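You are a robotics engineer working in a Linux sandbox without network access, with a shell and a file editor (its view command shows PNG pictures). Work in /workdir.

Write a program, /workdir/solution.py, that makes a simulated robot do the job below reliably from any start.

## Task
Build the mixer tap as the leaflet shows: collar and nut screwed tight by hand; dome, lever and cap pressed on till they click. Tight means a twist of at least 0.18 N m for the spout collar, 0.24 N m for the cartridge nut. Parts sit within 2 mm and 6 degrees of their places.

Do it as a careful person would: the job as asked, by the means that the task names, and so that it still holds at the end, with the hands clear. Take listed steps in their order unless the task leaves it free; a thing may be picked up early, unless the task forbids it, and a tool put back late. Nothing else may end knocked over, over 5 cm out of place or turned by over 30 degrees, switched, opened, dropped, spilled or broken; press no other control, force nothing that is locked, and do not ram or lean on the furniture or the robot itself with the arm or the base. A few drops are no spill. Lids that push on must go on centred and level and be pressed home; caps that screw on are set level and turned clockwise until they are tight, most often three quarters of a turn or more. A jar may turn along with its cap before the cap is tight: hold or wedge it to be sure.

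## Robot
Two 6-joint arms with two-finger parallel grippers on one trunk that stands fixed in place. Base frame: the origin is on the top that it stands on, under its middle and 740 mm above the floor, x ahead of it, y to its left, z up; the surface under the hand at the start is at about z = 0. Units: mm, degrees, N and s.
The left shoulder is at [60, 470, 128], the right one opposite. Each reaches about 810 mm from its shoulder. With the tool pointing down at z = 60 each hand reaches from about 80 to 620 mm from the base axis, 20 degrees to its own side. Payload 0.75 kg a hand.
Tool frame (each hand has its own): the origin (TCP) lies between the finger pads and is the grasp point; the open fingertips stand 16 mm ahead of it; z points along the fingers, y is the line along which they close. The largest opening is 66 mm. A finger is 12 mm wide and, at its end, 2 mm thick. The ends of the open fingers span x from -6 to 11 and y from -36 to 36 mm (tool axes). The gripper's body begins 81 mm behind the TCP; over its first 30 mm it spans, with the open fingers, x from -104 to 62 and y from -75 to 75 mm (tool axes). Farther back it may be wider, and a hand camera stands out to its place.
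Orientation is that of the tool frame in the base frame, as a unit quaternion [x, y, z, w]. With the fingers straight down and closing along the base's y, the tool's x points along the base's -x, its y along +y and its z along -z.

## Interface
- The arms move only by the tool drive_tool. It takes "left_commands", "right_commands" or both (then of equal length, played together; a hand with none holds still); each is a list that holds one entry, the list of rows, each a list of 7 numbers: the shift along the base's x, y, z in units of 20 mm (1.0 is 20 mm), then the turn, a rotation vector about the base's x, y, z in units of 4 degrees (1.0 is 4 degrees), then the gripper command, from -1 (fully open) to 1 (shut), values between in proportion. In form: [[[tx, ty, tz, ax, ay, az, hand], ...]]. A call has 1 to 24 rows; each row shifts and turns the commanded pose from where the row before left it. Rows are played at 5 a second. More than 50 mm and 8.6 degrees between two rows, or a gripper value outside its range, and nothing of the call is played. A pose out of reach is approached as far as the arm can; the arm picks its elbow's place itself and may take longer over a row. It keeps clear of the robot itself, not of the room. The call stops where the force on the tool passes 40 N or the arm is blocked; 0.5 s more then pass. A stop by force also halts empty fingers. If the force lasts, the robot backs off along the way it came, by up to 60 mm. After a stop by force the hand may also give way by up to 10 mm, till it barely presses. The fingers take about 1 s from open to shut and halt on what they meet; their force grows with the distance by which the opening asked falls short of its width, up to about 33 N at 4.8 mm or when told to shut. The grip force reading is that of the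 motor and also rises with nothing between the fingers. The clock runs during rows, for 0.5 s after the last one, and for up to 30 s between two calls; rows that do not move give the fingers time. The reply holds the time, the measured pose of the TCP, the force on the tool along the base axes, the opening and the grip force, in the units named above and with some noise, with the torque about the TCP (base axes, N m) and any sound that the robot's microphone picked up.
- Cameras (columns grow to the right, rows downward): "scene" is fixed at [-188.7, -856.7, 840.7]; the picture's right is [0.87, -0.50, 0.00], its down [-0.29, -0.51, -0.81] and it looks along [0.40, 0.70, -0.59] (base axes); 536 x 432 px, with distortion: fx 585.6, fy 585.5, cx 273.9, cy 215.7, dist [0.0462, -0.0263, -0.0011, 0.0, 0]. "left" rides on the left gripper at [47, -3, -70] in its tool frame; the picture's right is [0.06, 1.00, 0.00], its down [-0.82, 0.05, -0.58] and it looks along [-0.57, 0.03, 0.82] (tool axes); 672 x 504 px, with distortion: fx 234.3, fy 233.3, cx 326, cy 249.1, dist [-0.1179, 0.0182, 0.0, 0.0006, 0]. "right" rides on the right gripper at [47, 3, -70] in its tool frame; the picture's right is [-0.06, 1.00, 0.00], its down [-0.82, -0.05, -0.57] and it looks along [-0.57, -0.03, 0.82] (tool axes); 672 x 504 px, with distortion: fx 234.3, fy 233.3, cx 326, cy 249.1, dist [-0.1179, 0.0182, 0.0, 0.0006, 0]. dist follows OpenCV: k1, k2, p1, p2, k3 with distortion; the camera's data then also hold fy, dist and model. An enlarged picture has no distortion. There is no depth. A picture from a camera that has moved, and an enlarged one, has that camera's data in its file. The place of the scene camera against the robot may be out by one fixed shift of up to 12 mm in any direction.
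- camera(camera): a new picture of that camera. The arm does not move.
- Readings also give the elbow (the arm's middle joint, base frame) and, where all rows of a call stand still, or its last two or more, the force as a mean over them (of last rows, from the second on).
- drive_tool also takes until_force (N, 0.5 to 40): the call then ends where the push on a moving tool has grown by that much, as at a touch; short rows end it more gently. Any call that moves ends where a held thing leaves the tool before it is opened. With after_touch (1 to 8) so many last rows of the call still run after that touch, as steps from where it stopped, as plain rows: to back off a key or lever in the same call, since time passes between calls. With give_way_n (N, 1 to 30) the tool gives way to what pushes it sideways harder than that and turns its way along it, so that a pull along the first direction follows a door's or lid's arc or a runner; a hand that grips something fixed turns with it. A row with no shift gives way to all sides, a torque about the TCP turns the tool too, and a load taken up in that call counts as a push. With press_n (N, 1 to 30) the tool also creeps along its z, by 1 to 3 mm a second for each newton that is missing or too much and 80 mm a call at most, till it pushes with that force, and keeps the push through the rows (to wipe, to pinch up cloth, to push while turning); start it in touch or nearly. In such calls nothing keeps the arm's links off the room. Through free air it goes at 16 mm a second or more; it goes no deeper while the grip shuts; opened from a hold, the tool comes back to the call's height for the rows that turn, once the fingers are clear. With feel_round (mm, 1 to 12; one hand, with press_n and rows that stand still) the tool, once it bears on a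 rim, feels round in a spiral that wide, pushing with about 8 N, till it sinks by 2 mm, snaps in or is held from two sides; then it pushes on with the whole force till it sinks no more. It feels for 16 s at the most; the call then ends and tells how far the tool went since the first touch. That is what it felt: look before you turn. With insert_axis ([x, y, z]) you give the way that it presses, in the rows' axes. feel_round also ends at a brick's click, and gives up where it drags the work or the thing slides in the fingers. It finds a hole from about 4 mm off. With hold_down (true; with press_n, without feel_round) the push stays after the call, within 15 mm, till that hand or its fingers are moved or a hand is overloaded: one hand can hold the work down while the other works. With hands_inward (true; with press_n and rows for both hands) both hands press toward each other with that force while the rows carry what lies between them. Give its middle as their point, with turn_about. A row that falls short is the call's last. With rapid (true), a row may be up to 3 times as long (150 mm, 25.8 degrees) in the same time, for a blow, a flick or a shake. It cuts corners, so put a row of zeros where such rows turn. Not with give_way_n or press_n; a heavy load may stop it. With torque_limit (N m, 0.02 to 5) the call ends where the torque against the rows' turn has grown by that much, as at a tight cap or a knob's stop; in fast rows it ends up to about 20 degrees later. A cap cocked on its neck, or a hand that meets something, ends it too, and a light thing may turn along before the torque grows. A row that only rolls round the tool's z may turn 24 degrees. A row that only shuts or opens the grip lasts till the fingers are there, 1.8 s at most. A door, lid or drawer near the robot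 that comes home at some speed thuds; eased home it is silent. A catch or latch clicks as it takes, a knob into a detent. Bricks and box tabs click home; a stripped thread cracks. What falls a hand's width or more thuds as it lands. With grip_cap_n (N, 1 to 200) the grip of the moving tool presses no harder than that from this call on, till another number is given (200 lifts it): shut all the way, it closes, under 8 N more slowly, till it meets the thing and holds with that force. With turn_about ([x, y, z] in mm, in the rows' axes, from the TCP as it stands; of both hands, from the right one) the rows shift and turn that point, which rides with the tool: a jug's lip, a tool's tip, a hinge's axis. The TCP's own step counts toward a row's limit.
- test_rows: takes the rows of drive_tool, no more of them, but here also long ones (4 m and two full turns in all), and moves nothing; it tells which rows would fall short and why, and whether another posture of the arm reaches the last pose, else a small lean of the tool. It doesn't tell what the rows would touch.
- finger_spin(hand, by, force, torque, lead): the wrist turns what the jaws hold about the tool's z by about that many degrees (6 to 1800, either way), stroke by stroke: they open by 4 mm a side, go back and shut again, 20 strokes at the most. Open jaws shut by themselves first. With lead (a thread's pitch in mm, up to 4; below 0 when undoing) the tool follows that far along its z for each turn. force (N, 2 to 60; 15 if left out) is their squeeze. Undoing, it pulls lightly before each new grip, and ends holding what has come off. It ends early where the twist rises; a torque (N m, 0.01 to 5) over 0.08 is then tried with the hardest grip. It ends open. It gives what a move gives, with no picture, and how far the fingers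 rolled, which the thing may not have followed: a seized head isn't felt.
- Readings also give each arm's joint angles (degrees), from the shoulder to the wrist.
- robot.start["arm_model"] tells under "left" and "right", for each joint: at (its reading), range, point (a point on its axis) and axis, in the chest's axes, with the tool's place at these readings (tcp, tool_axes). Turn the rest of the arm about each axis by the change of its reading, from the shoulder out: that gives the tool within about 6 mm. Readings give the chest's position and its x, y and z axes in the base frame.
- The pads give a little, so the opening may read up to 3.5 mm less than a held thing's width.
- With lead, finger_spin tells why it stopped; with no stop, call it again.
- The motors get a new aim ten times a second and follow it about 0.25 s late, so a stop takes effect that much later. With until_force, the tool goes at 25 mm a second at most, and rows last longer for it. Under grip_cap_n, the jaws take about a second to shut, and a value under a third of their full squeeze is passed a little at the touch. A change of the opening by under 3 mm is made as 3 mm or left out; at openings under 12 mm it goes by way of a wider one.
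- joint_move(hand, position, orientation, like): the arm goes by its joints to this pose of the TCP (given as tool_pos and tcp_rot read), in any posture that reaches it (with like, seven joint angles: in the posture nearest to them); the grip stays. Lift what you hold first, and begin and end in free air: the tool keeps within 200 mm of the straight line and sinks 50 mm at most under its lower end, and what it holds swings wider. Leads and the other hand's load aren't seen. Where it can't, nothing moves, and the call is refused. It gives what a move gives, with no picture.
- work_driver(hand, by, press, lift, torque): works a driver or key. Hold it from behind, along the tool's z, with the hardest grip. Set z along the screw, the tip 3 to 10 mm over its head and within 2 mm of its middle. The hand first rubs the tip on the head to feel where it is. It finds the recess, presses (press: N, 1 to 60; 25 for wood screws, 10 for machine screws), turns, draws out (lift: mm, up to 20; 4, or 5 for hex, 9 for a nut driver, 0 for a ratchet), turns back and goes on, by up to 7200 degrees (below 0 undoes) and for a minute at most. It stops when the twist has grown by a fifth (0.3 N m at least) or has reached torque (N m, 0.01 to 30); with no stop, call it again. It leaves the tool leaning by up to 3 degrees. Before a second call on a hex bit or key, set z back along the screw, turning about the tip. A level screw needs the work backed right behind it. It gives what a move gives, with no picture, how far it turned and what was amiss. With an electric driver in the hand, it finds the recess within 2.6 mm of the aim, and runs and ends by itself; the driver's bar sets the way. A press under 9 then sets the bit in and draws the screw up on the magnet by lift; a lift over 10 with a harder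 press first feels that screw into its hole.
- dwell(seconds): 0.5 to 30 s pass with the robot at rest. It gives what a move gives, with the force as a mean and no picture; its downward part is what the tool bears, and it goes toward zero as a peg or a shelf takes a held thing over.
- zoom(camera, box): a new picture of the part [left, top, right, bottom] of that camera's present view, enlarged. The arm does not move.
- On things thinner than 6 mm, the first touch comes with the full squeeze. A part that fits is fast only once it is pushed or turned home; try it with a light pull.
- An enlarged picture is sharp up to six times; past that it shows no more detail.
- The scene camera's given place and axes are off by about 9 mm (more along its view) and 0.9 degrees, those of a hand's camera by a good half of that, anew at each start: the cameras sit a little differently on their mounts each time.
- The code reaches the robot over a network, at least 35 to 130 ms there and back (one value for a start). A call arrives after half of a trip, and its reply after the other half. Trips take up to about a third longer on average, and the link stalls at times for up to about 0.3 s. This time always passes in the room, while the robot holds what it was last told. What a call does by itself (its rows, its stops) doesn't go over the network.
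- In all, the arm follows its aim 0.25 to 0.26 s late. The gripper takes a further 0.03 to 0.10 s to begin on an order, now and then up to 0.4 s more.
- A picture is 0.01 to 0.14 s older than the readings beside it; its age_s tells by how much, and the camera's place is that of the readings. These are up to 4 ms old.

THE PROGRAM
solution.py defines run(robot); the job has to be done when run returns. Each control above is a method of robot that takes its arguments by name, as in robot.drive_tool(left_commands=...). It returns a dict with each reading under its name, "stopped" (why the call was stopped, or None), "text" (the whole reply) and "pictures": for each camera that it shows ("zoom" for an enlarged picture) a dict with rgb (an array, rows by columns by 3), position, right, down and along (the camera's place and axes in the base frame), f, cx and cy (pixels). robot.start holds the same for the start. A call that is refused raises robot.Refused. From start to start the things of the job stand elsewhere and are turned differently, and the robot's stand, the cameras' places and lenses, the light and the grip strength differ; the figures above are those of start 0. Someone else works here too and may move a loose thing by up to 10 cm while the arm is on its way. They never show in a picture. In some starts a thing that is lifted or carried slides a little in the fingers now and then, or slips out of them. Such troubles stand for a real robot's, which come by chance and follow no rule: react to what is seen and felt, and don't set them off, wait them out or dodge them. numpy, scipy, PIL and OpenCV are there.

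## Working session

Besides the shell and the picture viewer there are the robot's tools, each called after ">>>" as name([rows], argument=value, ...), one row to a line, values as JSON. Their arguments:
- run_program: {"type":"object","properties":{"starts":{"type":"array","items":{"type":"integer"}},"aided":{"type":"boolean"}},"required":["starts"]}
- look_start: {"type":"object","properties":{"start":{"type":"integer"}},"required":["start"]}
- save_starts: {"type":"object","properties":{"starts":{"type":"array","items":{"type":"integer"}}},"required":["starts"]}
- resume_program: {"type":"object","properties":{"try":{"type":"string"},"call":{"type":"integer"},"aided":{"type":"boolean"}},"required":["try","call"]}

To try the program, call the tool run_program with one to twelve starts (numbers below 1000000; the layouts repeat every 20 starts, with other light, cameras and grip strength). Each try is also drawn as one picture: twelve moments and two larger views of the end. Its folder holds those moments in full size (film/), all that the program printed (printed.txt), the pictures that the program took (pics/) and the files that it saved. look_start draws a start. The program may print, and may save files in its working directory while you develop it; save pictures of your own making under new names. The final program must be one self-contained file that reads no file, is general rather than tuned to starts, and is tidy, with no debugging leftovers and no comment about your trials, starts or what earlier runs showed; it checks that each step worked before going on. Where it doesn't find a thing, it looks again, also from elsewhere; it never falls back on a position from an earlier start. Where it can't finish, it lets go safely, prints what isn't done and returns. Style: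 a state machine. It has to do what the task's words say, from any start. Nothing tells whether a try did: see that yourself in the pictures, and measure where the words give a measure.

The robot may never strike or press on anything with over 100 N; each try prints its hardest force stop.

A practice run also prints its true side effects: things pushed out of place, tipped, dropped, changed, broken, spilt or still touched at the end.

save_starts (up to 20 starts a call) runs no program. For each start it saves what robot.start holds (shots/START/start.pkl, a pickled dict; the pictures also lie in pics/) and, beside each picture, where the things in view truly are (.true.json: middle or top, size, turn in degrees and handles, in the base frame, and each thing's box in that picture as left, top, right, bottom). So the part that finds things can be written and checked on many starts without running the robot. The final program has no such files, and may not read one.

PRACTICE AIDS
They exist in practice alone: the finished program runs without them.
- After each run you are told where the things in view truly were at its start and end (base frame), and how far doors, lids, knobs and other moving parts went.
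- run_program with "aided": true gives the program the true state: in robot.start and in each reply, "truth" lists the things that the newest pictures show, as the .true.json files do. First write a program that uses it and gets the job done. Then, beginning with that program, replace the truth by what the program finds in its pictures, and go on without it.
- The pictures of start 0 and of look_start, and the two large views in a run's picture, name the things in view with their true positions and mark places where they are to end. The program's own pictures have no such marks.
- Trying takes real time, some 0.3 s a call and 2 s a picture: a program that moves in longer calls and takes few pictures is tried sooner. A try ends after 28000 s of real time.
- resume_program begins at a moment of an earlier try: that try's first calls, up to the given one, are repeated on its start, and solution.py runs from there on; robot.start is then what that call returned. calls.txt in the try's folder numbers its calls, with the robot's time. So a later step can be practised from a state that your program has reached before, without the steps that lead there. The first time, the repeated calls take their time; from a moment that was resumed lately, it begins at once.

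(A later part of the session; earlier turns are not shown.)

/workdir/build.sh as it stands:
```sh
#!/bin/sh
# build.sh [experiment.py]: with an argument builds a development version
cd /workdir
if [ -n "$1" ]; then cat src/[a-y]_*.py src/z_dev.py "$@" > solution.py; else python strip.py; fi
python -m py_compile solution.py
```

```bash
cd /workdir && cat src/m_job.py src/z_dev.py && cat exp/r1007.py exp/full.py
```

```text
# ---------------------------------------------------------------- the state machine

MOST_STEPS = 80     # for one part


class Job:
    """Each state does one step, checks it, and gives the next state; a setback leads to recover."""

    def __init__(self, robot):
        self.rig = Rig(robot)
        self.part, self.arm = self.rig.parts[0], self.rig.arms[0]
        self.steps = 0
        self.setbacks = 0
        self.searches = 0
        self.arrivals = self.entries = 0
        self.snaps = 0
        self.presses = 0
        self.swings = 0
        self.just_laid = self.straight = False

    def run(self, state):
        while state is not None:
            say_state(self, state)
            try:
                state = state()
            except (Setback, ValueError) as setback:    # a fit with nothing to go by ends in a ValueError
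                print(f"{self.part.name}, {state.__name__}: {setback}")
                say('SETBACK', self.part.name, state.__name__, setback, traceback.format_exc() * isinstance(setback, ValueError))
                self.setbacks += 1
                state = self.recover
            self.steps += 1
            if self.steps > MOST_STEPS and state is not None:
                state = self.give_up if self.steps < MOST_STEPS + 4 else None
        missing = [part.name for part in self.rig.parts if not part.done] + ["the spout's direction"] * (not self.straight)
        print("Not done: " + ", ".join(missing) if missing else "The tap is built.")

    def nearest_arm(self, place):
        return min(self.rig.arms, key=lambda arm: size(arm.shoulder - place))

    def sees_hold(self):
        """Makes sure that the part is still in the hand, and tells whether the camera shows where."""
        arm, part = self.arm, self.part
        if not holds(arm, part):
            raise Setback("it has slipped out of the fingers")
        fit = find_in_hand(arm, part)
        if fit.score < GOOD_FIT - 0.06:
            return False
        arm.hold(part, fit.T)
        say_part(self, fit.T)
        return True

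    def check_hold(self):
        """The pose of the part in the hand, as seen now."""
        if not self.sees_hold():
            raise Setback("it can't be made out between the fingers")
        return self.arm.tool @ self.arm.held

    def sight_tap(self, arm):
        """Lets a free hand see where the tap stands, if it can get a view of the slab."""
        q = viewpoint(arm, np.array([0, 55 * np.sign(arm.shoulder[1]), SLAB_TOP]), 240)
        if q is not None:
            arm.travel(q, rest=4)
            follow_tap(self.rig, arm.picture())
            park(arm)

    def rule_out_collar(self, closes, T):
        """The collar's rim looks like a ring: makes sure that the ring seen at T is not that."""
        rig, ring = self.rig, self.part
        collar = next(other for other in rig.parts if other.shape is COLLAR)
        guesses = (ring, T), (collar, T), (collar, T @ pose((RING.high - COLLAR.high) * Z))
        fits = [[refit(part, [view], guess, rig.tap_solids()) for view in closes] for part, guess in guesses]
        scores = [np.mean([fit.score for fit in row]) for row in fits]
        say('   ring, collar', np.array(scores))
        if max(scores[1:]) > max(scores[0], GOOD_FIT):
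            if collar.T is not None and size(collar.T[:3, 3] - T[:3, 3]) > 30:
                ring.leads.append(collar.T)
            rig.note(ring, None)
            rig.note(collar, fits[np.argmax(scores)][-1].T)
            raise Setback("this one is the collar")

    # finding

    def survey(self):
        survey(self.rig)
        return self.scan

    def scan(self):
        """Looks over the whole table, each time from other viewpoints."""
        views = overview(self.rig, (0, 20, -20)[self.searches % 3])
        self.part.fallen |= self.searches > 1
        find_parts(self.rig, views)
        self.searches += 1
        return self.choose

    def choose(self):
        part = next((part for part in self.rig.parts if not part.done), None)
        if part is None:
            return self.review
        if part is not self.part:
            self.part, self.searches = part, 1
            self.steps = self.setbacks = self.arrivals = self.entries = 0
        if part.T is None:
            raise Setback("it was not found")
        return self.examine

    def examine(self):
        """Looks closely at the part where it is believed to lie."""
        rig, part = self.rig, self.part
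        if part.fallen:
            return self.locate
        target = carry(part.T, part.shape.core)
        arm = self.arm = self.nearest_arm(target)
        park(arm.other)
        arm.jaws = OPEN
        arm.travel(viewpoint(arm, target, 170, yaw=(0, 30, -30)[self.setbacks % 3]), rest=4)
        views = close_views(arm, part, part.T, 14)
        fit = fit_anew(part, views, part.T, rig.tap_solids())
        say('   examined', round(fit.score, 2), fit.count, gap(fit.T, part.T))
        if part.shape is RING:
            self.rule_out_collar(views, fit.T)
        if fit.score < GOOD_FIT:
            rig.note(part, None)
            raise Setback("it is not where it was seen")
        rig.note(part, keyed(fit.T, views[0]) if part.shape is CARTRIDGE else fit.T)
        say_part(self, part.T)
        return self.grasp if fit.score > GOOD_FIT + (0.05 if part.has_bar else 0.08) else self.locate

    def locate(self):
        """Looks from three sides at a place where a fallen or doubtful part may be, and works out how it lies there."""
        rig, part, shape, T = self.rig, self.part, self.part.shape, self.part.T
        target, looks = carry(T, shape.core), []
        arm = self.arm = self.nearest_arm(target)
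        rig.note(part, None)
        with rig.wary_of(drum(shape.reach + 20, -target[2], min(60, shape.reach)).placed(pose(target))):
            park(arm.other)
            arm.jaws = OPEN
            for yaw in (-60, 60, 0):
                arm.travel(viewpoint(arm, target, 170, yaw=yaw), rest=4)
                looks.append([arm.close_up(target + (shape.turned.reach + 25) * SIX_WAYS), arm.picture()])
        found = seek(rig, part, [whole for _, whole in looks], T)
        near = [(score, U) for score, U in found if size(carry(U, shape.core) - target) < 25]
        fit = fit_any_way_up(part, looks, [T] + [U for _, U in near[:7]], rig.tap_solids())
        if fit.score < GOOD_FIT + 0.06 and near and near[0][0] > 0.3:
            guesses = [fit.T] + every_way_up(part, looks, near[0][1], rig.tap_solids())
            fit = fit_any_way_up(part, looks, guesses, rig.tap_solids())
        say('   located', round(fit.score, 2), gap(fit.T, T), [(round(a, 2), carry(U, part.shape.core).round()) for a, U in found[:2]])
        if shape is RING:
            self.rule_out_collar([close for close, _ in looks], fit.T)
        least, self.just_laid = GOOD_FIT + (-0.05 if self.just_laid else 0.02), False
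        if fit.score < least or clearance(carry(fit.T, shape.hull), rig.solids["slab"]) < -5:
            part.leads[:0] = [U for score, U in found[:1] if score > 0.2 and size(carry(U, shape.core) - target) > 15]
            raise Setback("it is not here")
        rig.note(part, keyed(fit.T, looks[-1][0]) if part.shape is CARTRIDGE else fit.T)
        say_part(self, part.T)
        return self.grasp

    # fetching

    def grasp(self):
        """Takes the part, if possible so that it can go straight on the tap."""
        rig, part = self.rig, self.part
        for part.grip, part.width, part.opening in part.holds:
            plan = plan_grasp(rig, part, part.T) or plan_shift(rig, part)
            if plan is not None:
                break
        else:
            part.failed_grasps.clear()
            if part.fallen and not is_over_tap(part.T):
                return self.push
            part.fallen = True
            raise Setback("no hand can take it as it lies")
        arm, tool = plan
        self.arm, above, up = arm, approach_height(part, part.T, tool), upward(tool)
        part.failed_grasps.append(plan)
        say('   plan', arm.hand, 'yaw', round(hand_yaw(tool)), 'lean', round(between(tool[:3, 2], -Z)), 'pad', carry(inverse(part.T) @ tool, PAD))
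        park(arm.other)
        arm.jaws = part.opening
        arm.travel(arm.posture(shifted(tool, above * up)), rest=3)
        fit = find_near(arm, part, part.T, rig.tap_solids())
        if fit.score < GOOD_FIT - 0.05 or between(fit.T[:3, 2], part.T[:3, 2]) > 10:
            raise Setback("it no longer lies as it did")
        if part.has_bar and between(fit.T[:3, 0], part.T[:3, 0]) > 12:
            rig.note(part, fit.T)
            raise Setback("its bar points another way")
        tool = shifted(tool, carry(fit.T, part.grip * Z) - carry(part.T, part.grip * Z))
        rig.note(part, fit.T)
        arm.come_down(tool, PAD, 1.2, drop=above - 5, tries=2, up=up)
        say('   at part', gap(tool, arm.tool), arm.reads('contact_force'))
        if (carry(arm.tool, PAD) - carry(tool, PAD)) @ up > 4:
            raise Setback("the fingers do not get down beside it")
        arm.set_jaws(0)
        if not holds(arm, part):
            raise Setback("the fingers did not close on it")
        arm.hold(part, part.T)
        rig.solids[part.name], part.leads = [], []
        if is_over_tap(part.T):
            self.lift_off()
        else:
            if not part.fallen and tilt(part.T) < 7 and (part.has_bar or part.T[2, 3] > BOARD_TOP + 6):
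                holder = drum(part.shape.radius, 0, part.T[2, 3] + part.shape.high)
                rig.solids[part.name + "'s holder"] = [holder.placed(pose(part.T[:3, 3] * [1, 1, 0]))]
            arm.glide(raised(arm.tool, part.lift), 5, rest=3)
        self.check_hold()
        part.failed_grasps.clear()
        return self.bring

    def push(self):
        """Pushes a part that no hand can take away from its neighbours."""
        rig, part = self.rig, self.part
        plan = plan_push(rig, part)
        if plan is None:
            raise Setback("no hand can get at it")
        arm, tool, shift = plan
        self.arm, above = arm, carry(part.T, part.shape.skin)[:, 2].max() - carry(tool, FINGERTIP)[2] + 12
        park(arm.other)
        arm.jaws = 0.0
        arm.travel(arm.posture(raised(tool, above)), rest=0)
        arm.come_down(tool, FINGERTIP, 2.0, drop=above - 5, tries=1)
        say('   push', shift, gap(arm.tool, tool), arm.force)
        arm.glide(shifted(tool, shift), 3)
        say('   pushed', gap(arm.tool, shifted(tool, shift)), arm.force)
        arm.glide(shifted(tool, shift - 6 * unit(shift) + above * Z), 8)
        rig.note(part, shifted(part.T, 25 * unit(shift)))
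        return self.examine

    def bring(self):
        """Brings the part over the tap."""
        rig, arm, part = self.rig, self.arm, self.part
        cost, turn = setting_turn(arm, part, arm.held)
        say('   setting', round(cost, 1), round(turn))
        self.arrivals += 1
        if cost == np.inf or self.entries > 3 or self.arrivals > 8:
            return self.lay_down
        arm.travel(arm.posture(part.at(part.clear + 14, turn) @ inverse(arm.held)), step=22, rest=3)
        if follow_tap(rig, arm.picture()) is None:
            if self.entries:
                self.sight_tap(arm.other)
            follow_top(rig, arm.picture(), part.solids(arm.tool @ arm.held))
        T = self.check_hold()
        return self.insert if tilt(T) < 6 else self.bring

    def lay_down(self):
        """Lays the part on a free place of the board, turned so that it can be taken better, or else straight down."""
        rig, arm, part = self.rig, self.arm, self.part
        tools = [tool for _, tool in laying_ways(arm, part, arm.held, resting_places(rig, part), 12)]
        as_new = next(one for one in leaflet_parts() if one.name == part.name)
        tools = [tool for tool in tools if arm.route(arm.posture(raised(tool, 22)), 6) is not None]
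        if tools:
            place = next((tool for tool in tools if plan_grasp(rig, as_new, tool @ arm.held) is not None), tools[0]) @ arm.held
            say('   place', place[:3, 3], place[:3, 2], place[:3, 0])
            arm.travel(arm.posture(raised(place, 22) @ inverse(arm.held)), step=22, rest=2)
            self.sees_hold()
            arm.glide(raised(place, 5) @ inverse(arm.held), 3)
        else:
            place = raised(arm.tool @ arm.held, -carry(arm.tool, arm.cargo)[:, 2].min())
        arm.sink(carry(arm.held, part.grip * Z), carry(place, part.grip * Z) - 0.5 * Z)
        rig.note(part, arm.tool @ arm.held)
        part.fallen = self.just_laid = True
        self.arrivals = self.entries = 0
        arm.let_go(part.opening)
        withdraw(arm)
        return self.examine

    # mounting

    def insert(self):
        """Lowers the part onto the tap. It is aimed a little short, since the hand gives outward when it bears."""
        rig, arm, part = self.rig, self.arm, self.part
        turn, point = setting_turn(arm, part, arm.held)[1], arm.held[:3, 3]
        aim = -(0.6, 1.1, 0.1)[self.entries % 3] * along(bearing(arm, np.zeros(3)))
        self.entries, self.snaps, self.presses = self.entries + 1, rig.snaps, 0
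        if not arm.come_down(shifted(part.at(part.entry + 2.5, turn), aim) @ inverse(arm.held), point, 0.7):
            raise Setback("the hand does not settle over the tap")
        say('   hover', (arm.tool @ arm.held)[:3, 3], arm.reads('contact_force'))
        depth, entered = max(part.entry - 6, part.rest - 1.5), max(part.entry - 3.5, part.rest + 1.5)
        arm.sink(point, aim + depth * Z, part.push, entered - depth)
        T = self.check_hold()
        for width in (4, 6) if part.push > 5 else ():
            if T[2, 3] > entered and tilt(T) < 6:
                arm.feel_round(width)
                T = self.check_hold()
        if T[2, 3] > entered or tilt(T) > 8:
            raise Setback("it has caught at the rim")
        depth = part.seat if part.shape is CARTRIDGE and abs(wrap(turn - part.turn)) < 1 else part.rest
        if T[2, 3] > depth + 1:
            arm.sink(carry(arm.held, part.grip * Z), (depth + part.grip - 1.5) * Z, max(5, part.push), 4)
        T = arm.tool @ arm.held
        say('   down', T[:3, 3], round(tilt(T), 1), arm.reads('contact_force'))
        if T[2, 3] > part.rest + max(2.5, (part.entry - part.rest) / 7) or not holds(arm, part):
            raise Setback("it does not go down")
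        part.mounted, part.wound = True, 0.0
        rig.note(part, part.at(part.rest, heading(T[:3, 0])))
        part.grip, part.width, part.opening = part.holds[0]
        arm.let_go(part.opening)
        return self.fasten if part.twist or part.tip_gap else self.inspect

    def fasten(self):
        return self.screw if self.part.twist else self.press if self.part.tip_gap else self.key

    def winder(self):
        """The nearer hand, opened round the part."""
        arm = self.nearest_arm(np.zeros(3))
        if arm is not self.arm:
            withdraw(self.arm)
        self.arm = arm
        winder = Winder(arm, self.part)
        winder.reach()
        return winder

    def screw(self):
        self.winder().screw()
        self.part.fastened = True
        self.arm.set_jaws(self.part.opening)
        return self.inspect

    def key(self):
        self.winder().key()
        self.arm.set_jaws(self.part.opening)
        return self.inspect

    def press(self):
        """Presses the part home. One that has clicked on the way in, or won't click, gets a firm push all the same."""
        withdraw(self.arm)
        if self.arm is not self.nearest_arm(np.zeros(3)):
            park(self.arm)
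            self.arm = self.arm.other
        press_home(self.arm, self.part, 32 if self.rig.snaps > self.snaps else 42)
        self.presses += 1
        self.part.fastened = self.rig.snaps > self.snaps or self.presses > 1
        return self.inspect

    def inspect(self):
        """Backs away and sees how the part sits: in its place, still to be fastened, askew, or not on the tap."""
        rig, arm, part = self.rig, self.arm, self.part
        withdraw(arm)
        if arm.jaws < OPEN:
            arm.set_jaws(OPEN)
        follow_tap(rig, arm.picture())
        fit = find_on_tap(arm, part, [part.seat] if part.fastened else [part.seat, min(part.rest, part.seat + 4)])
        if fit.score < GOOD_FIT + 0.05:
            arm.travel(viewpoint(arm, part.rest * Z, 190, 40, (0, 30, -30)[self.setbacks % 3]), rest=4)
            follow_tap(rig, arm.picture())
            fit = find_on_tap(arm, part, np.arange(part.seat, part.clear + 5, 4))
        say_part(self, fit.T)
        height, play = fit.T[2, 3], 3.5 if part.shape in (RING, SPOUT) else 1.8
        part.mounted = fit.score > GOOD_FIT and height < part.rest + 3.5 and tilt(fit.T) < 7
        part.done = part.mounted and height < part.seat + play and (part.fastened or not (part.twist or part.tip_gap))
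        if part.done:
            rig.note(part, part.at(part.seat))
            return self.choose
        if part.mounted and (part.twist or part.tip_gap or part.shape is CARTRIDGE):
            rig.note(part, part.at(height, heading(fit.T[:3, 0])))
            return self.fasten
        part.mounted = part.fastened = False
        rig.note(part, fit.T if fit.score > GOOD_FIT else None)
        raise Setback("it does not sit on the tap as it should")

    def review(self):
        """Sees whether the spout still points to the front, and swings it there if not."""
        rig = self.rig
        spout = next(part for part in rig.parts if part.shape is SPOUT)
        arm = self.arm = self.nearest_arm(np.zeros(3))
        park(arm.other)
        arm.travel(viewpoint(arm, carry(spout.T, BAR_GRIP / 2), 230, 30, (0, 30, -30)[self.setbacks % 3]), rest=4)
        view = arm.picture()
        follow_tap(rig, view)
        screens = [solid for solid in rig.tap_solids() if solid not in rig.solids[spout.name]]
        fits = (Fit(SPOUT, [view], spout.at(spout.seat, turn), (0.7, 0.7, 0.7, 1, 1, 2), screens)
                for turn in (0, 5, -5, 10, -10, 15, -15, 20, -20))
        fit = max(fits, key=lambda one: one.score)
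        say('   review', round(fit.score, 2), fit.count, gap(fit.T, spout.at(spout.seat, 0)), truth(rig, 'tap spout'), truth(rig, 'tap body'))
        if fit.score < GOOD_FIT - 0.1:
            raise Setback("the spout can't be made out")
        rig.note(spout, spout.at(spout.seat, heading(fit.T[:3, 0])))
        self.straight = abs(heading(fit.T[:3, 0])) < min(3, 1.5 + self.swings / 2)
        if self.straight:
            return self.finish
        self.swings += 1
        straighten(arm, spout)
        return self.review

    # ending, and going on after a setback

    def lift_off(self):
        """Raises the part in the hand clear of the tap, if it is over it."""
        T = self.arm.tool @ self.arm.held
        rise = self.part.clear + 14 - T[2, 3]
        if is_over_tap(T) and rise > 6:
            self.arm.glide(shifted(self.arm.tool, rise * Z - T[:3, 3] * [1, 1, 0]), 4)

    def recover(self):
        """Gets the hand free, and goes back to the step that has to be done again."""
        rig, arm, part = self.rig, self.arm, self.part
        if "board" not in rig.solids:
            return self.survey
        if arm.held is not None and holds(arm, part):
            self.lift_off()
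            return self.bring if self.sees_hold() else self.lay_down
        if arm.held is not None:
            T = arm.tool @ arm.held
            part.fallen, part.mounted = True, is_over_tap(T)
            rig.note(part, T if clearance(carry(T, part.shape.skin), rig.obstacles([part.name])) < 25 else None)
        arm.let_go(max(arm.jaws, part.opening))
        withdraw(arm)
        if part.done:
            return self.choose
        if part.mounted:
            return self.inspect
        if part.T is None:
            rig.note(part, part.next_lead())
        return self.scan if part.T is None else self.examine

    def give_up(self):
        """Puts down what is in the hand, on a free place or else where it is, and takes the hands away."""
        arm = self.arm
        if arm.held is not None and holds(arm, self.part):
            try:
                self.lift_off()
                self.lay_down()
            except Setback:
                arm.sink(PAD, carry(arm.tool, PAD) * [1, 1, 0])
        arm.let_go(OPEN)
        withdraw(arm)
        return self.finish() if "board" in self.rig.solids else None

    def finish(self):
        for arm in sorted(self.rig.arms, key=is_parked):
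            park(arm)
        return None


def run(robot):
    job = Job(robot)
    job.run(job.survey)


# ================================================================ development only
import pickle, time, traceback, os, collections
np.set_printoptions(precision=2, suppress=True, linewidth=170)
LOG = open('log.txt', 'w')
def say(*a):
    print(*a, file=LOG, flush=True)
class Rec:
    def __init__(s, robot):
        s._r = robot; s.start = robot.start; s.Refused = robot.Refused; s.log = [('start', {}, s._lite(robot.start))]; s.n0 = 0
    def _lite(s, r):
        r = dict(r); r['pictures'] = {k: {a: b for a, b in p.items() if a != 'rgb'} for k, p in r.get('pictures', {}).items()}; return r
    def __getattr__(s, n):
        def f(**kw):
            r = getattr(s._r, n)(**kw); s.log.append((n, kw, s._lite(r)))
            t = [l for l in r['text'].split('\n') if l and not l.startswith(('left', 'right', 'chest', 'time_s', 'taken', 'truth'))]
            if t and n not in ('camera', 'zoom'): say('   #', s.n0 + len(s.log) - 1, n, ' | '.join(t)[:300])
            return r
        return f
VIEWS = {}
Shape.middle = property(lambda s: (s.skin.min(0) + s.skin.max(0)) / 2)
_old_view = Arm._view
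def _new_view(self, picture):
    v = _old_view(self, picture); VIEWS[len(self.rig.robot.log) - 1] = dict(T=v.T, q=v.q, hand=self.hand, tool=v.T @ inverse(self.mount), opening=float(self.reads('opening')), held=self.held, white=self.white); return v
Arm._view = _new_view
NAMES = {'lower slide ring': 'slide ring', 'upper slide ring': 'slide ring', 'spout': 'tap spout', 'collar': 'spout collar', 'cartridge': 'tap cartridge', 'nut': 'cartridge nut', 'dome': 'dome cover', 'lever': 'tap lever', 'cap': 'lever cap'}
def truth(rig, name):
    for n, kw, r in rig.robot.log[::-1]:
        t = [t for t in r.get('truth') or [] if t['name'] == name]
        if t: return t
def say_part(job, T):
    rig, p = job.rig, job.part; ts, b = truth(rig, NAMES[p.name]), truth(rig, 'tap body'); x = ''
    if ts and b:
        R = rot((b[0]['yaw'] + 90) * Z); c = carry(T, p.shape.middle - {'cartridge': 2.35}.get(p.name, 0) * Z); f = lambda t: R.T @ (np.array(t['centre']) - [*b[0]['centre'][:2], 0]) - c
        t = min(ts, key=lambda t: size(f(t))); x = f"truth d {f(t).round(1)} tilt {t['tilt']} yaw {wrap(t['yaw'] - b[0]['yaw'] - 90 * (p.name == 'cartridge'))}"
    say('   part', T[:3, 3], 'tilt', round(tilt(T), 1), 'yaw', round(heading(T[:3, 0]), 1), x, 'open', job.arm.reads('opening'))
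def lag(arm):
    return arm.chain.joints(arm.aim, arm.q) - arm.q
T0 = time.time(); RESUME = None; STOP = lambda job, state: False
def say_state(job, state):
    rig = job.rig; n = rig.robot.n0 + len(rig.robot.log) - 1
    say('STATE', state.__name__, job.part.name, job.arm.hand, 'call', n, 't', rig.reading['time_s'], 'real', round(time.time() - T0))
    if state.__name__ not in ('choose', 'fasten', 'survey'): checkpoint(job, state, n)
    if STOP(job, state): raise KeyboardInterrupt
def checkpoint(job, state, n):
    rig = job.rig
    if not os.path.exists('ck_start.pkl'): pickle.dump((rig.start, rig.slab.image, rig.slab.known), open('ck_start.pkl', 'wb'))
    CK[n, state.__name__] = pickle.dumps(dict(solids={k: [(s.T, s.half, s.is_round) for s in v] for k, v in rig.solids.items()}, snaps=rig.snaps,
             arms=[{k: v for k, v in a.__dict__.items() if k not in ('rig', 'chain')} for a in rig.arms],
             parts=[{k: v for k, v in p.__dict__.items() if k in ('T', 'mounted', 'done', 'fastened', 'wound', 'fallen', 'leads')} for p in rig.parts], reading=rig.robot._lite(rig.reading),
             job={k: v for k, v in job.__dict__.items() if k not in ('rig', 'arm', 'part', 'ruled_out') and not callable(v)}, arm=rig.arms.index(job.arm), part=rig.parts.index(job.part)))
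    pickle.dump(CK, open('ck.pkl', 'wb'))
CK = {}
def restore(robot, run, n, name=None):
    cks = pickle.load(open(f'/workdir/runs/{run}/ck.pkl', 'rb')); key = [k for k in cks if k[0] == n and name in (None, k[1])][0]; d = pickle.loads(cks[key])
    now = robot.start; robot.start, *slab = pickle.load(open(f'/workdir/runs/{run}/ck_start.pkl', 'rb')); job = Job(robot); rig = job.rig; robot.n0 = n
    rig.reading = now if 'left_tool_pos' in now else d['reading']; rig.snaps = d['snaps']
    rig.slab.image, rig.slab.known = slab; rig.solids = {k: [Solid(*s) for s in v] for k, v in d['solids'].items()}
    for a, s in zip(rig.arms, d['arms']): a.__dict__.update(s)
    for p, s in zip(rig.parts, d['parts']): p.__dict__.update(s)
    job.__dict__.update(d['job']); job.arm, job.part = rig.arms[d['arm']], rig.parts[d['part']]
    return job, getattr(job, key[1])
def main(job, state): job.run(state)
def run(robot):
    robot = Rec(robot)
    if RESUME: job, state = restore(robot, *RESUME)
    else: job = Job(robot); state = job.survey
    try: main(job, state)
    except KeyboardInterrupt: pass
    except Exception: print(traceback.format_exc()[-400:]); say(traceback.format_exc())
    finally:
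        pickle.dump(robot.log, open('log.pkl', 'wb')); pickle.dump(dict(views=VIEWS), open('state.pkl', 'wb')); say('real', round(time.time() - T0), 'cpu', round(time.process_time()))
RESUME = ('045_start1007', 683, 'bring')
MOST_STEPS = 80
```

```bash
cd /workdir && cat src/j_handle.py && diff -r src src_047
```

```text
# ---------------------------------------------------------------- choosing grasps and viewpoints

SETTING_LEANS = range(15, 56, 5)
ANY_LEANS = range(-130, 131, 10)
FINGERTIP = np.array([8.0, 0.0, 17.0])
SPOUT_TIPS = 17.5   # degrees, when it stands on its sleeve and on the end of its bar
PAD_GRIP = 0.09     # N m about the jaws' line that the pads bear before a part pivots


def is_over_tap(T):
    return size(T[:2, 3]) < 15


def hand_yaw(T):
    return wrap(heading(T[:3, 1]) - 90)


def grasp_pose(T, height, yaw, lean):
    """The tool's pose that holds a part's round wall at a height, with the fingers leaning from its axis."""
    R = upright_to(T[:3, 2]) @ hand_axes(yaw, lean)
    return pose(carry(T, height * Z) - R @ PAD, R)


def upward(tool):
    """The steepest way that open fingers can take without sweeping over what lies between them."""
    return unit(Z - tool[2, 1] * tool[:3, 1])


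def approach_height(part, T, tool):
    """How far above a grasp the fingers are clear of the part's body."""
    return ((carry(T, part.shape.hull) - carry(tool, PAD)) @ upward(tool)).max() + 18


def strain(arm, T):
    """How awkward a pose of the tool is; infinite if the arm can't take it."""
    q = arm.posture(T)
    if q is None:
        return np.inf
    return size([q[3] / 60, max(0, 50 - q[4]) / 20, max(0, q[4] - 95) / 20, q[5] / 90, max(0, arm.stretch(q) - 540) / 30]) ** 2


def crowding(T, opening, solids, least):
    """The cost of the hand's being near things; infinite if it is nearer than least."""
    room = clearance(carry(T, hand_points(opening)), solids)
    return (max(0, least + 5 - room) / 4) ** 2 if room > least else np.inf


def grasps(rig, part, T, leans):
    """The ways to take a part that lies at T, as cost, arm and tool's pose, the cheapest first."""
    beneath = ["board", "table"] + ["slab"] * bool(T[2, 3] > SLAB_TOP - 5)
    around = rig.obstacles([part.name] + beneath)
    ground, own = [solid for name in beneath for solid in rig.solids[name]], part.solids(T)
    rises = [rise for rise in (0, 1.7, 3.4, 5.1, 6.8) if part.grip + rise * T[2, 2] < part.shape.high + 3]
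    found = []
    for lean in leans:
        for yaw in heading(T[:3, 2]) + np.arange(0, 360, 5 if part.overhang else 15):
            tool = grasp_pose(T, part.grip, yaw, lean)
            pivoting = (part.overhang * np.cross(T[:3, 0], Z) @ tool[:3, 1] / PAD_GRIP) ** 2
            if pivoting > 1 or tool[2, 2] > -0.5:
                continue
            points = carry(tool, hand_points(part.opening))
            rise = next((rise for rise in rises if clearance(points + rise * Z, ground) > 1.5), None)
            if rise is None:
                continue
            tool = raised(tool, rise)
            above = approach_height(part, T, tool)
            path = [shifted(tool, share * above * upward(tool)) for share in (0, 0.3, 0.6, 1)]
            cost = (between(tool[:3, 2], -Z) / 35) ** 2 + (between(tool[:3, 1], Z) - 90) ** 2 / 400 + rise / 4 + 4 * pivoting
            cost += max(crowding(step, part.opening, around + own, 1) for step in path)
            if cost < np.inf and not is_over_tap(T):
                cost += min(6, max(crowding(raised(tool, up), 0, rig.tap_solids(), 8) for up in (70, 130)))
            for arm in rig.arms if cost < np.inf else ():
                failures = sum(by is arm and np.abs(gap(tool, failed)).max() < 22 for by, failed in part.failed_grasps)
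                if failures < 2 and strain(arm, raised(path[-1], max(0, part.lift - above) + 15)) < np.inf:
                    found.append((cost + strain(arm, tool) + 8 * failures, arm, tool))
    return sorted((one for one in found if one[0] < np.inf), key=lambda one: one[0])


def setting_turn(arm, part, held):
    """The cost and the best angle for setting on the tap a part that is held so in the tool."""
    rig = arm.rig
    solids = (rig.solids["slab"] + rig.solids["leaflet"] + [drum(min(18, part.width / 2 - 6), SLAB_TOP, COLUMN_TOP)]
              + [solid for other in rig.parts if other.mounted for solid in other.solids()[1:]])
    inward = bearing(arm, np.zeros(3)) - hand_yaw(inverse(held))
    turns = [] if part.has_bar else list(inward + np.arange(-45, 46, 15))
    options = []
    for turn in turns + [part.turn] * (part.turn is not None):
        tools = [part.at(height, turn) @ inverse(held) for height in (part.clear + 22, part.seat)]
        cost = sum(strain(arm, tool) + crowding(tool, part.width, solids, 0.5) for tool in tools) / 2
        amiss = 0 if part.turn is None else abs(wrap(turn - part.turn))
        options.append((cost + (amiss > 1) + amiss / 120, turn))
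    return min(options)


def plan_grasp(rig, part, T):
    """The arm and the tool's pose to take a part with, so that it can go straight on the tap; else None."""
    least, best = np.inf, None
    for cost, arm, tool in grasps(rig, part, T, SETTING_LEANS):
        held = inverse(tool) @ T
        if cost < least - 0.5:
            bar_hidden = part.shape is LEVER and held[0, 0] > -0.3
            cost += setting_turn(arm, part, held)[0] + 5 * bar_hidden
        if cost < least - 0.5:
            cost += sum(min(2, setting_turn(arm, part, turned(held, sag * Y, PAD))[0] / 8) for sag in (-6, -3, 6))
        if cost < least - 0.5:
            least, best = cost, (arm, tool)
    return best


def unhandiness(rig, part, T, solids):
    """The cost of the plainest grasp that takes a part from T straight to the tap."""
    costs, lying = [20.0], tilt(T) > 45
    for arm in rig.arms:
        if lying and part.has_bar and T[2, 1] * arm.shoulder[1] < 0:
            continue
        yaw = heading(T[:3, 2]) if lying else bearing(arm, T[:3, 3] * (not part.has_bar)) + heading(T[:3, 0]) * part.has_bar
        tool = grasp_pose(T, part.grip, yaw, 48 if lying else 28)
        cost = strain(arm, tool)
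        costs.append(cost if cost == np.inf else cost + crowding(tool, part.opening, solids, 5))
    return min(costs)


def resting_places(rig, part):
    """Free places on the board for a part, upright or on its side, with their costs and the handiest first."""
    solids, places = rig.obstacles([part.name, "board", "table"]), []
    for up in [Y] + [-Y] * part.has_bar + [rot(SPOUT_TIPS * Y * (part.shape is SPOUT)) @ Z]:
        on_edge = up is Y and not part.has_bar and part.shape is not CARTRIDGE
        for spot in level_grid(-120, 120, -360, 360, BOARD_TOP, 40).reshape(-1, 3):
            for yaw in range(0, 360, 30) if clearance(spot + 10 * Z, solids) > 25 else ():
                place = pose(spot, rot(yaw * Z) @ upright_to(up).T)
                place = raised(place, BOARD_TOP - carry(place, part.shape.skin)[:, 2].min())
                points = carry(place, part.shape.skin)
                room = min(clearance(points, solids), 15 + (BOARD_HALF - np.abs(points[:, :2])).min())
                if room > 20:
                    places.append((unhandiness(rig, part, place, solids) + 100 / room + 8 * on_edge, place))
    return sorted(places, key=lambda one: one[0])


def laying_ways(arm, part, held, places, most):
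    """The cheapest ways to set down at one of these places a part that is held so, as cost and tool's pose."""
    solids, ways = arm.rig.obstacles([part.name]), []
    if not part.has_bar:
        held = held @ pose(R=rot((heading(-held[2]) - 90) * Z))
    for cost, place in places:
        tool = place @ inverse(held)
        if len(ways) == most and cost > ways[-1][0]:
            break
        cost += strain(arm, tool) if tool[2, 2] < -0.5 else np.inf
        if cost < np.inf:
            fall = np.clip(BOARD_TOP + 2 - carry(tool, hand_points(part.opening))[:, 2].min(), 0, 10)
            tool, cost = raised(tool, fall), cost + fall / 2
            cost += crowding(tool, part.opening, solids, 1) + crowding(raised(tool, 30), part.opening, solids, 14)
        if cost < np.inf and all(strain(arm, turned(raised(tool, 40), way * Z, place[:3, 3])) < np.inf for way in (-8, 8)):
            ways = sorted(ways + [(cost, tool)], key=lambda one: one[0])[:most]
    return ways


def plan_shift(rig, part):
    """The arm and the tool's pose to take a part with, so that it can be laid down more handily; else None."""
    places, least, best = resting_places(rig, part), np.inf, None
    for cost, arm, tool in grasps(rig, part, part.T, ANY_LEANS)[:30]:
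        worthwhile = [one for one in places if one[0] < least - cost - 0.5]
        for further, _ in laying_ways(arm, part, inverse(tool) @ part.T, worthwhile, 1):
            if cost + further < least:
                least, best = cost + further, (arm, tool)
    return best


def plan_push(rig, part):
    """The arm, the pose of its shut fingers in a part's bore or behind it, and their way to push it free; else None."""
    points, middle = carry(part.T, part.shape.skin), carry(part.T, part.shape.core)
    floor = carry(part.T, part.shape.hull)[:, 2].min()
    around = [solid for solid in rig.obstacles([part.name]) if solid.skin(50.0)[:, 2].max() > floor + 5]
    bore = part.shape.section[:, 0].min() * (abs(part.T[2, 2]) > 0.8)
    least, best = np.inf, None
    for way in map(along, range(0, 360, 20)):
        tip = middle * [1, 1, 0] + (floor + 5) * Z + (bore == 0) * (((points - middle) @ way).min() - 12) * way
        shift, own = (25 + (bore or 12)) * way, [] if bore else part.solids()
        cost = sum(max(0, 25 - clearance(points + step * way, around)) for step in (4, 12, 25)) / 2
        cost += (np.abs(middle + 45 * way)[:2] - BOARD_HALF).clip(0).sum() / 4 - 4 * abs(way @ part.T[:3, 2])
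        for R in (hand_axes(yaw, lean) for yaw in range(0, 360, 30) for lean in (5, 25) if cost < least):
            tool = pose(tip - R @ FINGERTIP, R)
            cramped = crowding(tool, 0, around + own, 1) + crowding(shifted(tool, shift), 0, around, 1)
            for arm in rig.arms if cost + cramped < least else ():
                total = cost + cramped + sum(strain(arm, T) for T in (raised(tool, 60), shifted(tool, shift)))
                if total < least:
                    least, best = total, (arm, tool, shift)
    return best


def viewpoint(arm, target, distance, lean=20, yaw=0):
    """A posture from which this hand's camera has the target in clear view; None if there is none."""
    solids, options = arm.rig.obstacles() + arm.other.solids(), []
    for leaning in (10, 20, 30, 40, 50):
        for aside in (0, -30, 30, -60, 60):
            for farther in (0, 50, 100):
                T = arm.facing(target, distance + farther, bearing(arm, target) + aside, leaning)
                q = arm.posture(T)
                if q is not None and clearance(arm.outline(q), solids) > 20:
                    hidden = not unhidden((T @ arm.mount)[:3, 3], target, [s for s in solids if s.distance(target) > 8])
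                    options.append((strain(arm, T) / 3 + abs(leaning - lean) / 15 + abs(aside - yaw) / 30
                                    + farther / 40 + 5 * hidden, q))
                    break
    return next((q for _, q in sorted(options, key=lambda option: option[0])[:6] if arm.route(q) is not None), None)


# ---------------------------------------------------------------- looking closely at a part

GOOD_FIT = 0.42


def close_views(arm, part, T, margin):
    """An enlarged picture of a part's body, and a whole one if it has a bar."""
    frame = (carry(T, part.shape.turned.skin)[::3, None] + margin * SIX_WAYS).reshape(-1, 3)
    return [arm.close_up(frame)] + ([arm.picture()] if part.has_bar else [])


def refit(part, views, T, screens=()):
    """The fit of a part that should be very near T."""
    shape = part.shape if part.has_bar else part.shape.turned
    return Fit(shape, views, T, (1.5, 1.5, 1.5, 3, 3, 2 if part.has_bar else 0.01), screens)


def fit_anew(part, views, T, screens):
    """The fit of a part that is only roughly at T."""
    fit = pinpoint(part.shape, views[:1], T, screens)
    if part.has_bar:
        return Fit(part.shape, views, swung(part.shape, fit.T, views[1:], 0.06)[1], (0.7, 0.7, 0.7, 1.5, 1.5, 3), screens)
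    return fit


def fit_from_sides(part, looks, T, screens):
    """The fit of a part that is roughly at T to looks from several sides, each an enlarged and a whole picture.

    It gives the pose as the last look has it, and the mean of the looks' scores.
    """
    closes, wholes = zip(*looks)
    T = Fit(part.shape.turned, closes, T, (2.5, 2.5, 2.5, 7, 7, 0.01), screens).T
    if part.has_bar:
        T = swung(part.shape, T, wholes)[1]
    fits = [refit(part, look[:1 + part.has_bar], T, screens) for look in looks]
    say('    sides', carry(T, part.shape.core).round(), round(tilt(T)), [(round(fit.score, 2), fit.count) for fit in fits])
    fits[-1].score = sum(fit.score * fit.count for fit in fits) / (sum(fit.count for fit in fits) + 30)
    return fits[-1]


def fit_any_way_up(part, looks, guesses, screens):
    """The best fit to looks from several sides, from these rough poses or the best of them turned over."""
    best = max((fit_from_sides(part, looks, guess, screens) for guess in guesses), key=lambda fit: fit.score)
    if part.is_symmetric:
        return best
    return max(best, fit_from_sides(part, looks, part.shape.flipped(best.T), screens), key=lambda fit: fit.score)


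def every_way_up(part, looks, T, screens):
    """The few poses, of all with the part's middle where T has it, that agree best with looks from several sides."""
    closes, middle = [close for close, _ in looks], carry(T, part.shape.core)
    poses = [pose(middle - R @ part.shape.core, R) for R in map(upright_to, directions(28, 90 if part.is_symmetric else 180))]
    fits = [Fit(part.shape.turned, closes, guess, (2, 2, 2, 9, 9, 0.01), screens) for guess in poses]
    return [fit.T for fit in sorted(fits, key=lambda fit: -fit.score)[:3]]


def find_on_tap(arm, part, heights):
    """The best fit of a part on the tap's axis, tried at these heights, from new pictures."""
    rig = arm.rig
    screens = [solid for solid in rig.tap_solids() if solid not in rig.solids[part.name]]
    views = close_views(arm, part, part.at(np.mean(heights)), 10 + np.ptp(heights) / 2)
    turn = heading(part.T[:3, 0]) if part.shape is CARTRIDGE else None
    fit = max((refit(part, views, part.at(height, turn), screens) for height in heights), key=lambda one: one.score)
    if part.shape is CARTRIDGE:
        fit.T = keyed(fit.T, views[0], 0.22)
    say('   on tap', part.name, round(fit.score, 2), fit.count, gap(fit.T, part.at(part.seat)))
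    return fit


def find_near(arm, part, T, screens):
    """The fit of a part that should be at T, from new pictures; it is sought more widely if it isn't."""
    views = close_views(arm, part, T, 12)
    fit = refit(part, views, T, screens)
    say('   refit', part.name, round(fit.score, 2), fit.count, gap(fit.T, T))
    for other in (refit(part, views, fit.T @ pose(R=rot(turn * Z)), screens) for turn in (-8, 8) if part.has_bar):
        fit = other if other.score > fit.score + 0.04 else fit
    if fit.score < GOOD_FIT + 0.05:
        fit = max(fit, fit_anew(part, views, T, screens), key=lambda one: one.score)
        say('   anew', round(fit.score, 2), fit.count, gap(fit.T, T))
    if part.shape is CARTRIDGE:
        fit.T = keyed(fit.T, views[0])
    return fit


def find_in_hand(arm, part):
    """The fit of the part that a hand holds; it is sought all along the pads, in case it has slid."""
    tool, screens = arm.tool, arm.rig.tap_solids()
    fit = find_near(arm, part, tool @ arm.held, screens)
    if fit.score > GOOD_FIT + 0.04:
        return fit
    views = close_views(arm, part, tool @ arm.held, 30)[:1]
    slid = [shifted(turned(arm.held, pivot * Y, PAD), [x, 0, z])
            for x in (-14, -7, 0, 7, 14) for z in (-7, 0, 7, 14, 21) for pivot in (0, -20, 20)]
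    fits = [Fit(part.shape.turned, views, tool @ held, (2.5, 2.5, 2.5, 7, 7, 0.01), screens)
            for held in slid if part.shape.solids[0].distance(carry(inverse(held), PAD)) < 4]
    other = find_near(arm, part, max(fits + [fit], key=lambda one: one.score * one.count / (one.count + 20)).T, screens)
    say('   slid?', len(fits), round(other.score, 2), gap(other.T, tool @ arm.held))
    return other if other.score > fit.score + 0.05 else fit
diff -r src/i_search.py src_047/i_search.py
6c6
< PEG_PERCHES = (46.0, 62.0)      # heights at which the spout lodges when it falls back on its peg
---
> PEG_TOP = 46.0      # where the spout lodges when it falls back on its peg
26,30c26,27
< def swung(shape, T, views, trust=0.0):
<     """A part turned about its own axis so that its bar lies on a grey band, and how clear that band is.
< 
<     trust is the lead that bands get which lie about as T has the bar.
<     """
---
> def swung(shape, T, views):
>     """A part turned about its own axis so that its bar lies on a grey band, and how clear that band is."""
33,34c30
<     angles, merits = np.arange(0, 360, 2), np.zeros(180)
<     poses = [T @ pose(R=rot(angle * Z)) for angle in angles]
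---
>     poses, merits = [T @ pose(R=rot(angle * Z)) for angle in range(0, 360, 2)], np.zeros(180)
40c36
<     merits = gaussian_filter1d(merits / max(1, len(views)), 1.5, mode="wrap") + trust * (np.abs(wrap(angles)) < 15)
---
>     merits = gaussian_filter1d(merits / max(1, len(views)), 1.5, mode="wrap")
264,265c260
<     pegs = rig.solids.get("spout's holder", []) if part.shape is SPOUT else []
<     places = [[*peg.T[:2, 3], height] for peg in pegs for height in PEG_PERCHES]
---
>     places = [[*peg.T[:2, 3], PEG_TOP] for peg in rig.solids.get("spout's holder", []) if part.shape is SPOUT]
diff -r src/j_handle.py src_047/j_handle.py
8d7
< SPOUT_TIPS = 17.5   # degrees, when it stands on its sleeve and on the end of its bar
128c127
<     for up in [Y] + [-Y] * part.has_bar + [rot(SPOUT_TIPS * Y * (part.shape is SPOUT)) @ Z]:
---
>     for up in [Y] + [-Y] * part.has_bar + [Z] * (part.shape is not SPOUT):
230c229
<         return Fit(part.shape, views, swung(part.shape, fit.T, views[1:], 0.06)[1], (0.7, 0.7, 0.7, 1.5, 1.5, 3), screens)
---
>         return Fit(part.shape, views, swung(part.shape, fit.T, views[1:])[1], (0.7, 0.7, 0.7, 1.5, 1.5, 3), screens)
diff -r src/m_job.py src_047/m_job.py
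17c17
<         self.arrivals = self.entries = 0
---
>         self.entries = 0
102,103c102
<             self.part, self.searches = part, 1
<             self.steps = self.setbacks = self.arrivals = self.entries = 0
---
>             self.part, self.steps, self.setbacks, self.searches, self.entries = part, 0, 0, 1, 0
184,186d182
<         if part.has_bar and between(fit.T[:3, 0], part.T[:3, 0]) > 12:
<             rig.note(part, fit.T)
<             raise Setback("its bar points another way")
233,234c229
<         self.arrivals += 1
<         if cost == np.inf or self.entries > 3 or self.arrivals > 8:
---
>         if cost == np.inf or self.entries > 3:
245c240
<         """Lays the part on a free place of the board, turned so that it can be taken better, or else straight down."""
---
>         """Lays the part on a free place of the board, turned so that it can be taken better."""
250,257c245,251
<         if tools:
<             place = next((tool for tool in tools if plan_grasp(rig, as_new, tool @ arm.held) is not None), tools[0]) @ arm.held
<             say('   place', place[:3, 3], place[:3, 2], place[:3, 0])
<             arm.travel(arm.posture(raised(place, 22) @ inverse(arm.held)), step=22, rest=2)
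<             self.sees_hold()
<             arm.glide(raised(place, 5) @ inverse(arm.held), 3)
<         else:
<             place = raised(arm.tool @ arm.held, -carry(arm.tool, arm.cargo)[:, 2].min())
---
>         if not tools:
>             raise Setback("there is no place to lay it down")
>         place = next((tool for tool in tools if plan_grasp(rig, as_new, tool @ arm.held) is not None), tools[0]) @ arm.held
>         say('   place', place[:3, 3], place[:3, 2], place[:3, 0])
>         arm.travel(arm.posture(raised(place, 22) @ inverse(arm.held)), step=22, rest=2)
>         self.sees_hold()
>         arm.glide(raised(place, 5) @ inverse(arm.held), 3)
260,261c254
<         part.fallen = self.just_laid = True
<         self.arrivals = self.entries = 0
---
>         part.fallen, self.just_laid, self.entries = True, True, 0
```

```bash
cd /workdir && cat > exp/r415.py <<'E'
RESUME = ('047_start415', 112, 'scan')
STOP = lambda job, state: job.part.name not in ('spout', 'lower slide ring')
E
cat > exp/r403.py <<'E'
RESUME = ('047_start403', 111, 'bring')
STOP = lambda job, state: job.part.name not in ('spout', 'lower slide ring')
E
grep -n "STATE\|SETBACK" runs/047_start415/log.txt | sed -n 1,30p; grep -n "STATE\|SETBACK" runs/047_start403/log.txt | sed -n 1,30p; ./build.sh exp/r415.py
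```

```text
1:STATE survey lower slide ring left call 0 t 0.0 real 0
2:STATE scan lower slide ring left call 32 t 74.1 real 95
13:STATE choose lower slide ring left call 53 t 120.9 real 244
14:STATE examine lower slide ring left call 53 t 120.9 real 244
18:STATE grasp lower slide ring left call 55 t 147.3 real 265
27:STATE bring lower slide ring left call 65 t 164.6 real 291
32:STATE insert lower slide ring left call 69 t 174.3 real 306
55:STATE inspect lower slide ring left call 91 t 200.2 real 344
59:STATE choose lower slide ring left call 94 t 204.2 real 349
60:STATE examine spout left call 94 t 204.2 real 349
63:STATE grasp spout left call 97 t 209.5 real 357
72:STATE bring spout left call 109 t 231.5 real 393
75:SETBACK spout bring the left arm stopped: stopped in row 6 (left hand): the held thing left the tool; the commanded pose is now the measured one 
76:STATE recover spout left call 110 t 235.7 real 399
77:STATE scan spout left call 112 t 239.2 real 401
86:STATE choose spout left call 135 t 282.8 real 462
87:STATE examine spout left call 135 t 282.8 real 462
88:STATE locate spout left call 135 t 282.8 real 462
100:SETBACK spout locate it is not here 
101:STATE recover spout left call 146 t 322.1 real 550
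102:STATE examine spout left call 148 t 352.8 real 567
103:STATE locate spout left call 148 t 352.8 real 567
108:SETBACK spout locate it is not here 
109:STATE recover spout left call 158 t 371.2 real 595
110:STATE examine spout left call 160 t 383.4 real 602
111:STATE locate spout left call 160 t 383.4 real 602
116:SETBACK spout locate it is not here 
117:STATE recover spout left call 170 t 400.6 real 630
118:STATE examine spout left call 172 t 412.9 real 636
119:STATE locate spout left call 172 t 412.9 real 636
1:STATE survey lower slide ring left call 0 t 0.0 real 0
2:STATE scan lower slide ring left call 32 t 73.5 real 90
13:STATE choose lower slide ring left call 53 t 120.9 real 251
14:STATE examine lower slide ring left call 53 t 120.9 real 251
18:STATE grasp lower slide ring left call 55 t 147.2 real 268
27:STATE bring lower slide ring left call 65 t 165.7 real 288
32:STATE insert lower slide ring left call 69 t 176.8 real 302
56:STATE inspect lower slide ring left call 92 t 204.3 real 346
60:STATE choose lower slide ring left call 95 t 208.5 real 351
61:STATE examine spout left call 95 t 208.5 real 351
64:STATE grasp spout left call 98 t 212.8 real 358
75:STATE bring spout left call 111 t 238.7 real 401
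77:STATE lay_down spout left call 111 t 238.7 real 401
78:SETBACK spout lay_down there is no place to lay it down 
79:STATE recover spout left call 111 t 238.7 real 404
82:STATE bring spout left call 113 t 238.7 real 412
84:STATE lay_down spout left call 113 t 238.7 real 412
85:SETBACK spout lay_down there is no place to lay it down 
86:STATE recover spout left call 113 t 238.7 real 415
89:STATE bring spout left call 115 t 238.7 real 421
91:STATE lay_down spout left call 115 t 238.7 real 421
92:SETBACK spout lay_down there is no place to lay it down 
93:STATE recover spout left call 115 t 238.7 real 425
96:STATE bring spout left call 117 t 238.7 real 432
98:STATE lay_down spout left call 117 t 238.7 real 432
99:SETBACK spout lay_down there is no place to lay it down 
100:STATE recover spout left call 117 t 238.7 real 434
103:STATE bring spout left call 119 t 238.7 real 440
105:STATE lay_down spout left call 119 t 238.7 real 440
106:SETBACK spout lay_down there is no place to lay it down 
```

>>> resume_program(try="047_start415", call=112, aided=true)

```text
start 415: the program ran to its end; ended at 457 s after 94 calls; force stops 0; side effects: none; picture: runs/048_start415/film.png
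truly, at the start (base frame, mm): slide ring middle [470.0, 255.0, 27.0], turned 180.0 degrees; tap spout middle [416.0, 155.0, 52.0], turned -90.0 degrees; slide ring middle [380.0, 255.0, 27.0], turned 180.0 degrees; tap cartridge middle [509.0, -184.0, 54.0], turned -164.0 degrees; spout collar middle [225.0, 136.0, 19.0], turned -166.0 degrees; cartridge nut middle [406.0, -202.0, 23.0], turned -19.0 degrees; dome cover middle [509.0, -40.0, 22.0], turned -121.0 degrees; tap lever middle [447.0, -275.0, 32.0], turned -90.0 degrees; lever cap middle [330.0, -265.0, 26.0], turned -90.0 degrees; tap body middle [370.0, -15.0, 87.0], turned -90.0 degrees; tap parts board middle [370.0, -15.0, 31.0], turned -90.0 degrees; mixer tap leaflet middle [671.0, 13.0, 133.0], turned -90.0 degrees
truly, at the end (base frame, mm): slide ring middle [370.0, -14.0, 93.0], turned 180.0 degrees; tap spout middle [296.0, -23.0, 136.0], turned -84.0 degrees; slide ring middle [380.0, 255.0, 27.0], turned 180.0 degrees; tap cartridge middle [509.0, -184.0, 54.0], turned -164.0 degrees; spout collar middle [225.0, 136.0, 19.0], turned -166.0 degrees; cartridge nut middle [406.0, -202.0, 23.0], turned -19.0 degrees; dome cover middle [509.0, -40.0, 22.0], turned -121.0 degrees; tap lever middle [447.0, -275.0, 32.0], turned -90.0 degrees; lever cap middle [330.0, -265.0, 26.0], turned -90.0 degrees; tap body middle [370.0, -15.0, 87.0], turned -90.0 degrees; tap parts board middle [370.0, -15.0, 31.0], turned -90.0 degrees; mixer tap leaflet middle [671.0, 13.0, 133.0], turned -90.0 degrees; orange t-shirt middle [672.0, -434.0, 44.0], its own corners (two of the hem, then the upper outer ends) [[680.0, -527.0, 3.0], [654.0, -423.0, 2.0], [801.0, -514.0, 12.0], [613.0, -502.0, 1.0]],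 the middle of its top edge [704.0, -323.0, 5.0], 12% lying open
spout, locate: it is not here
```

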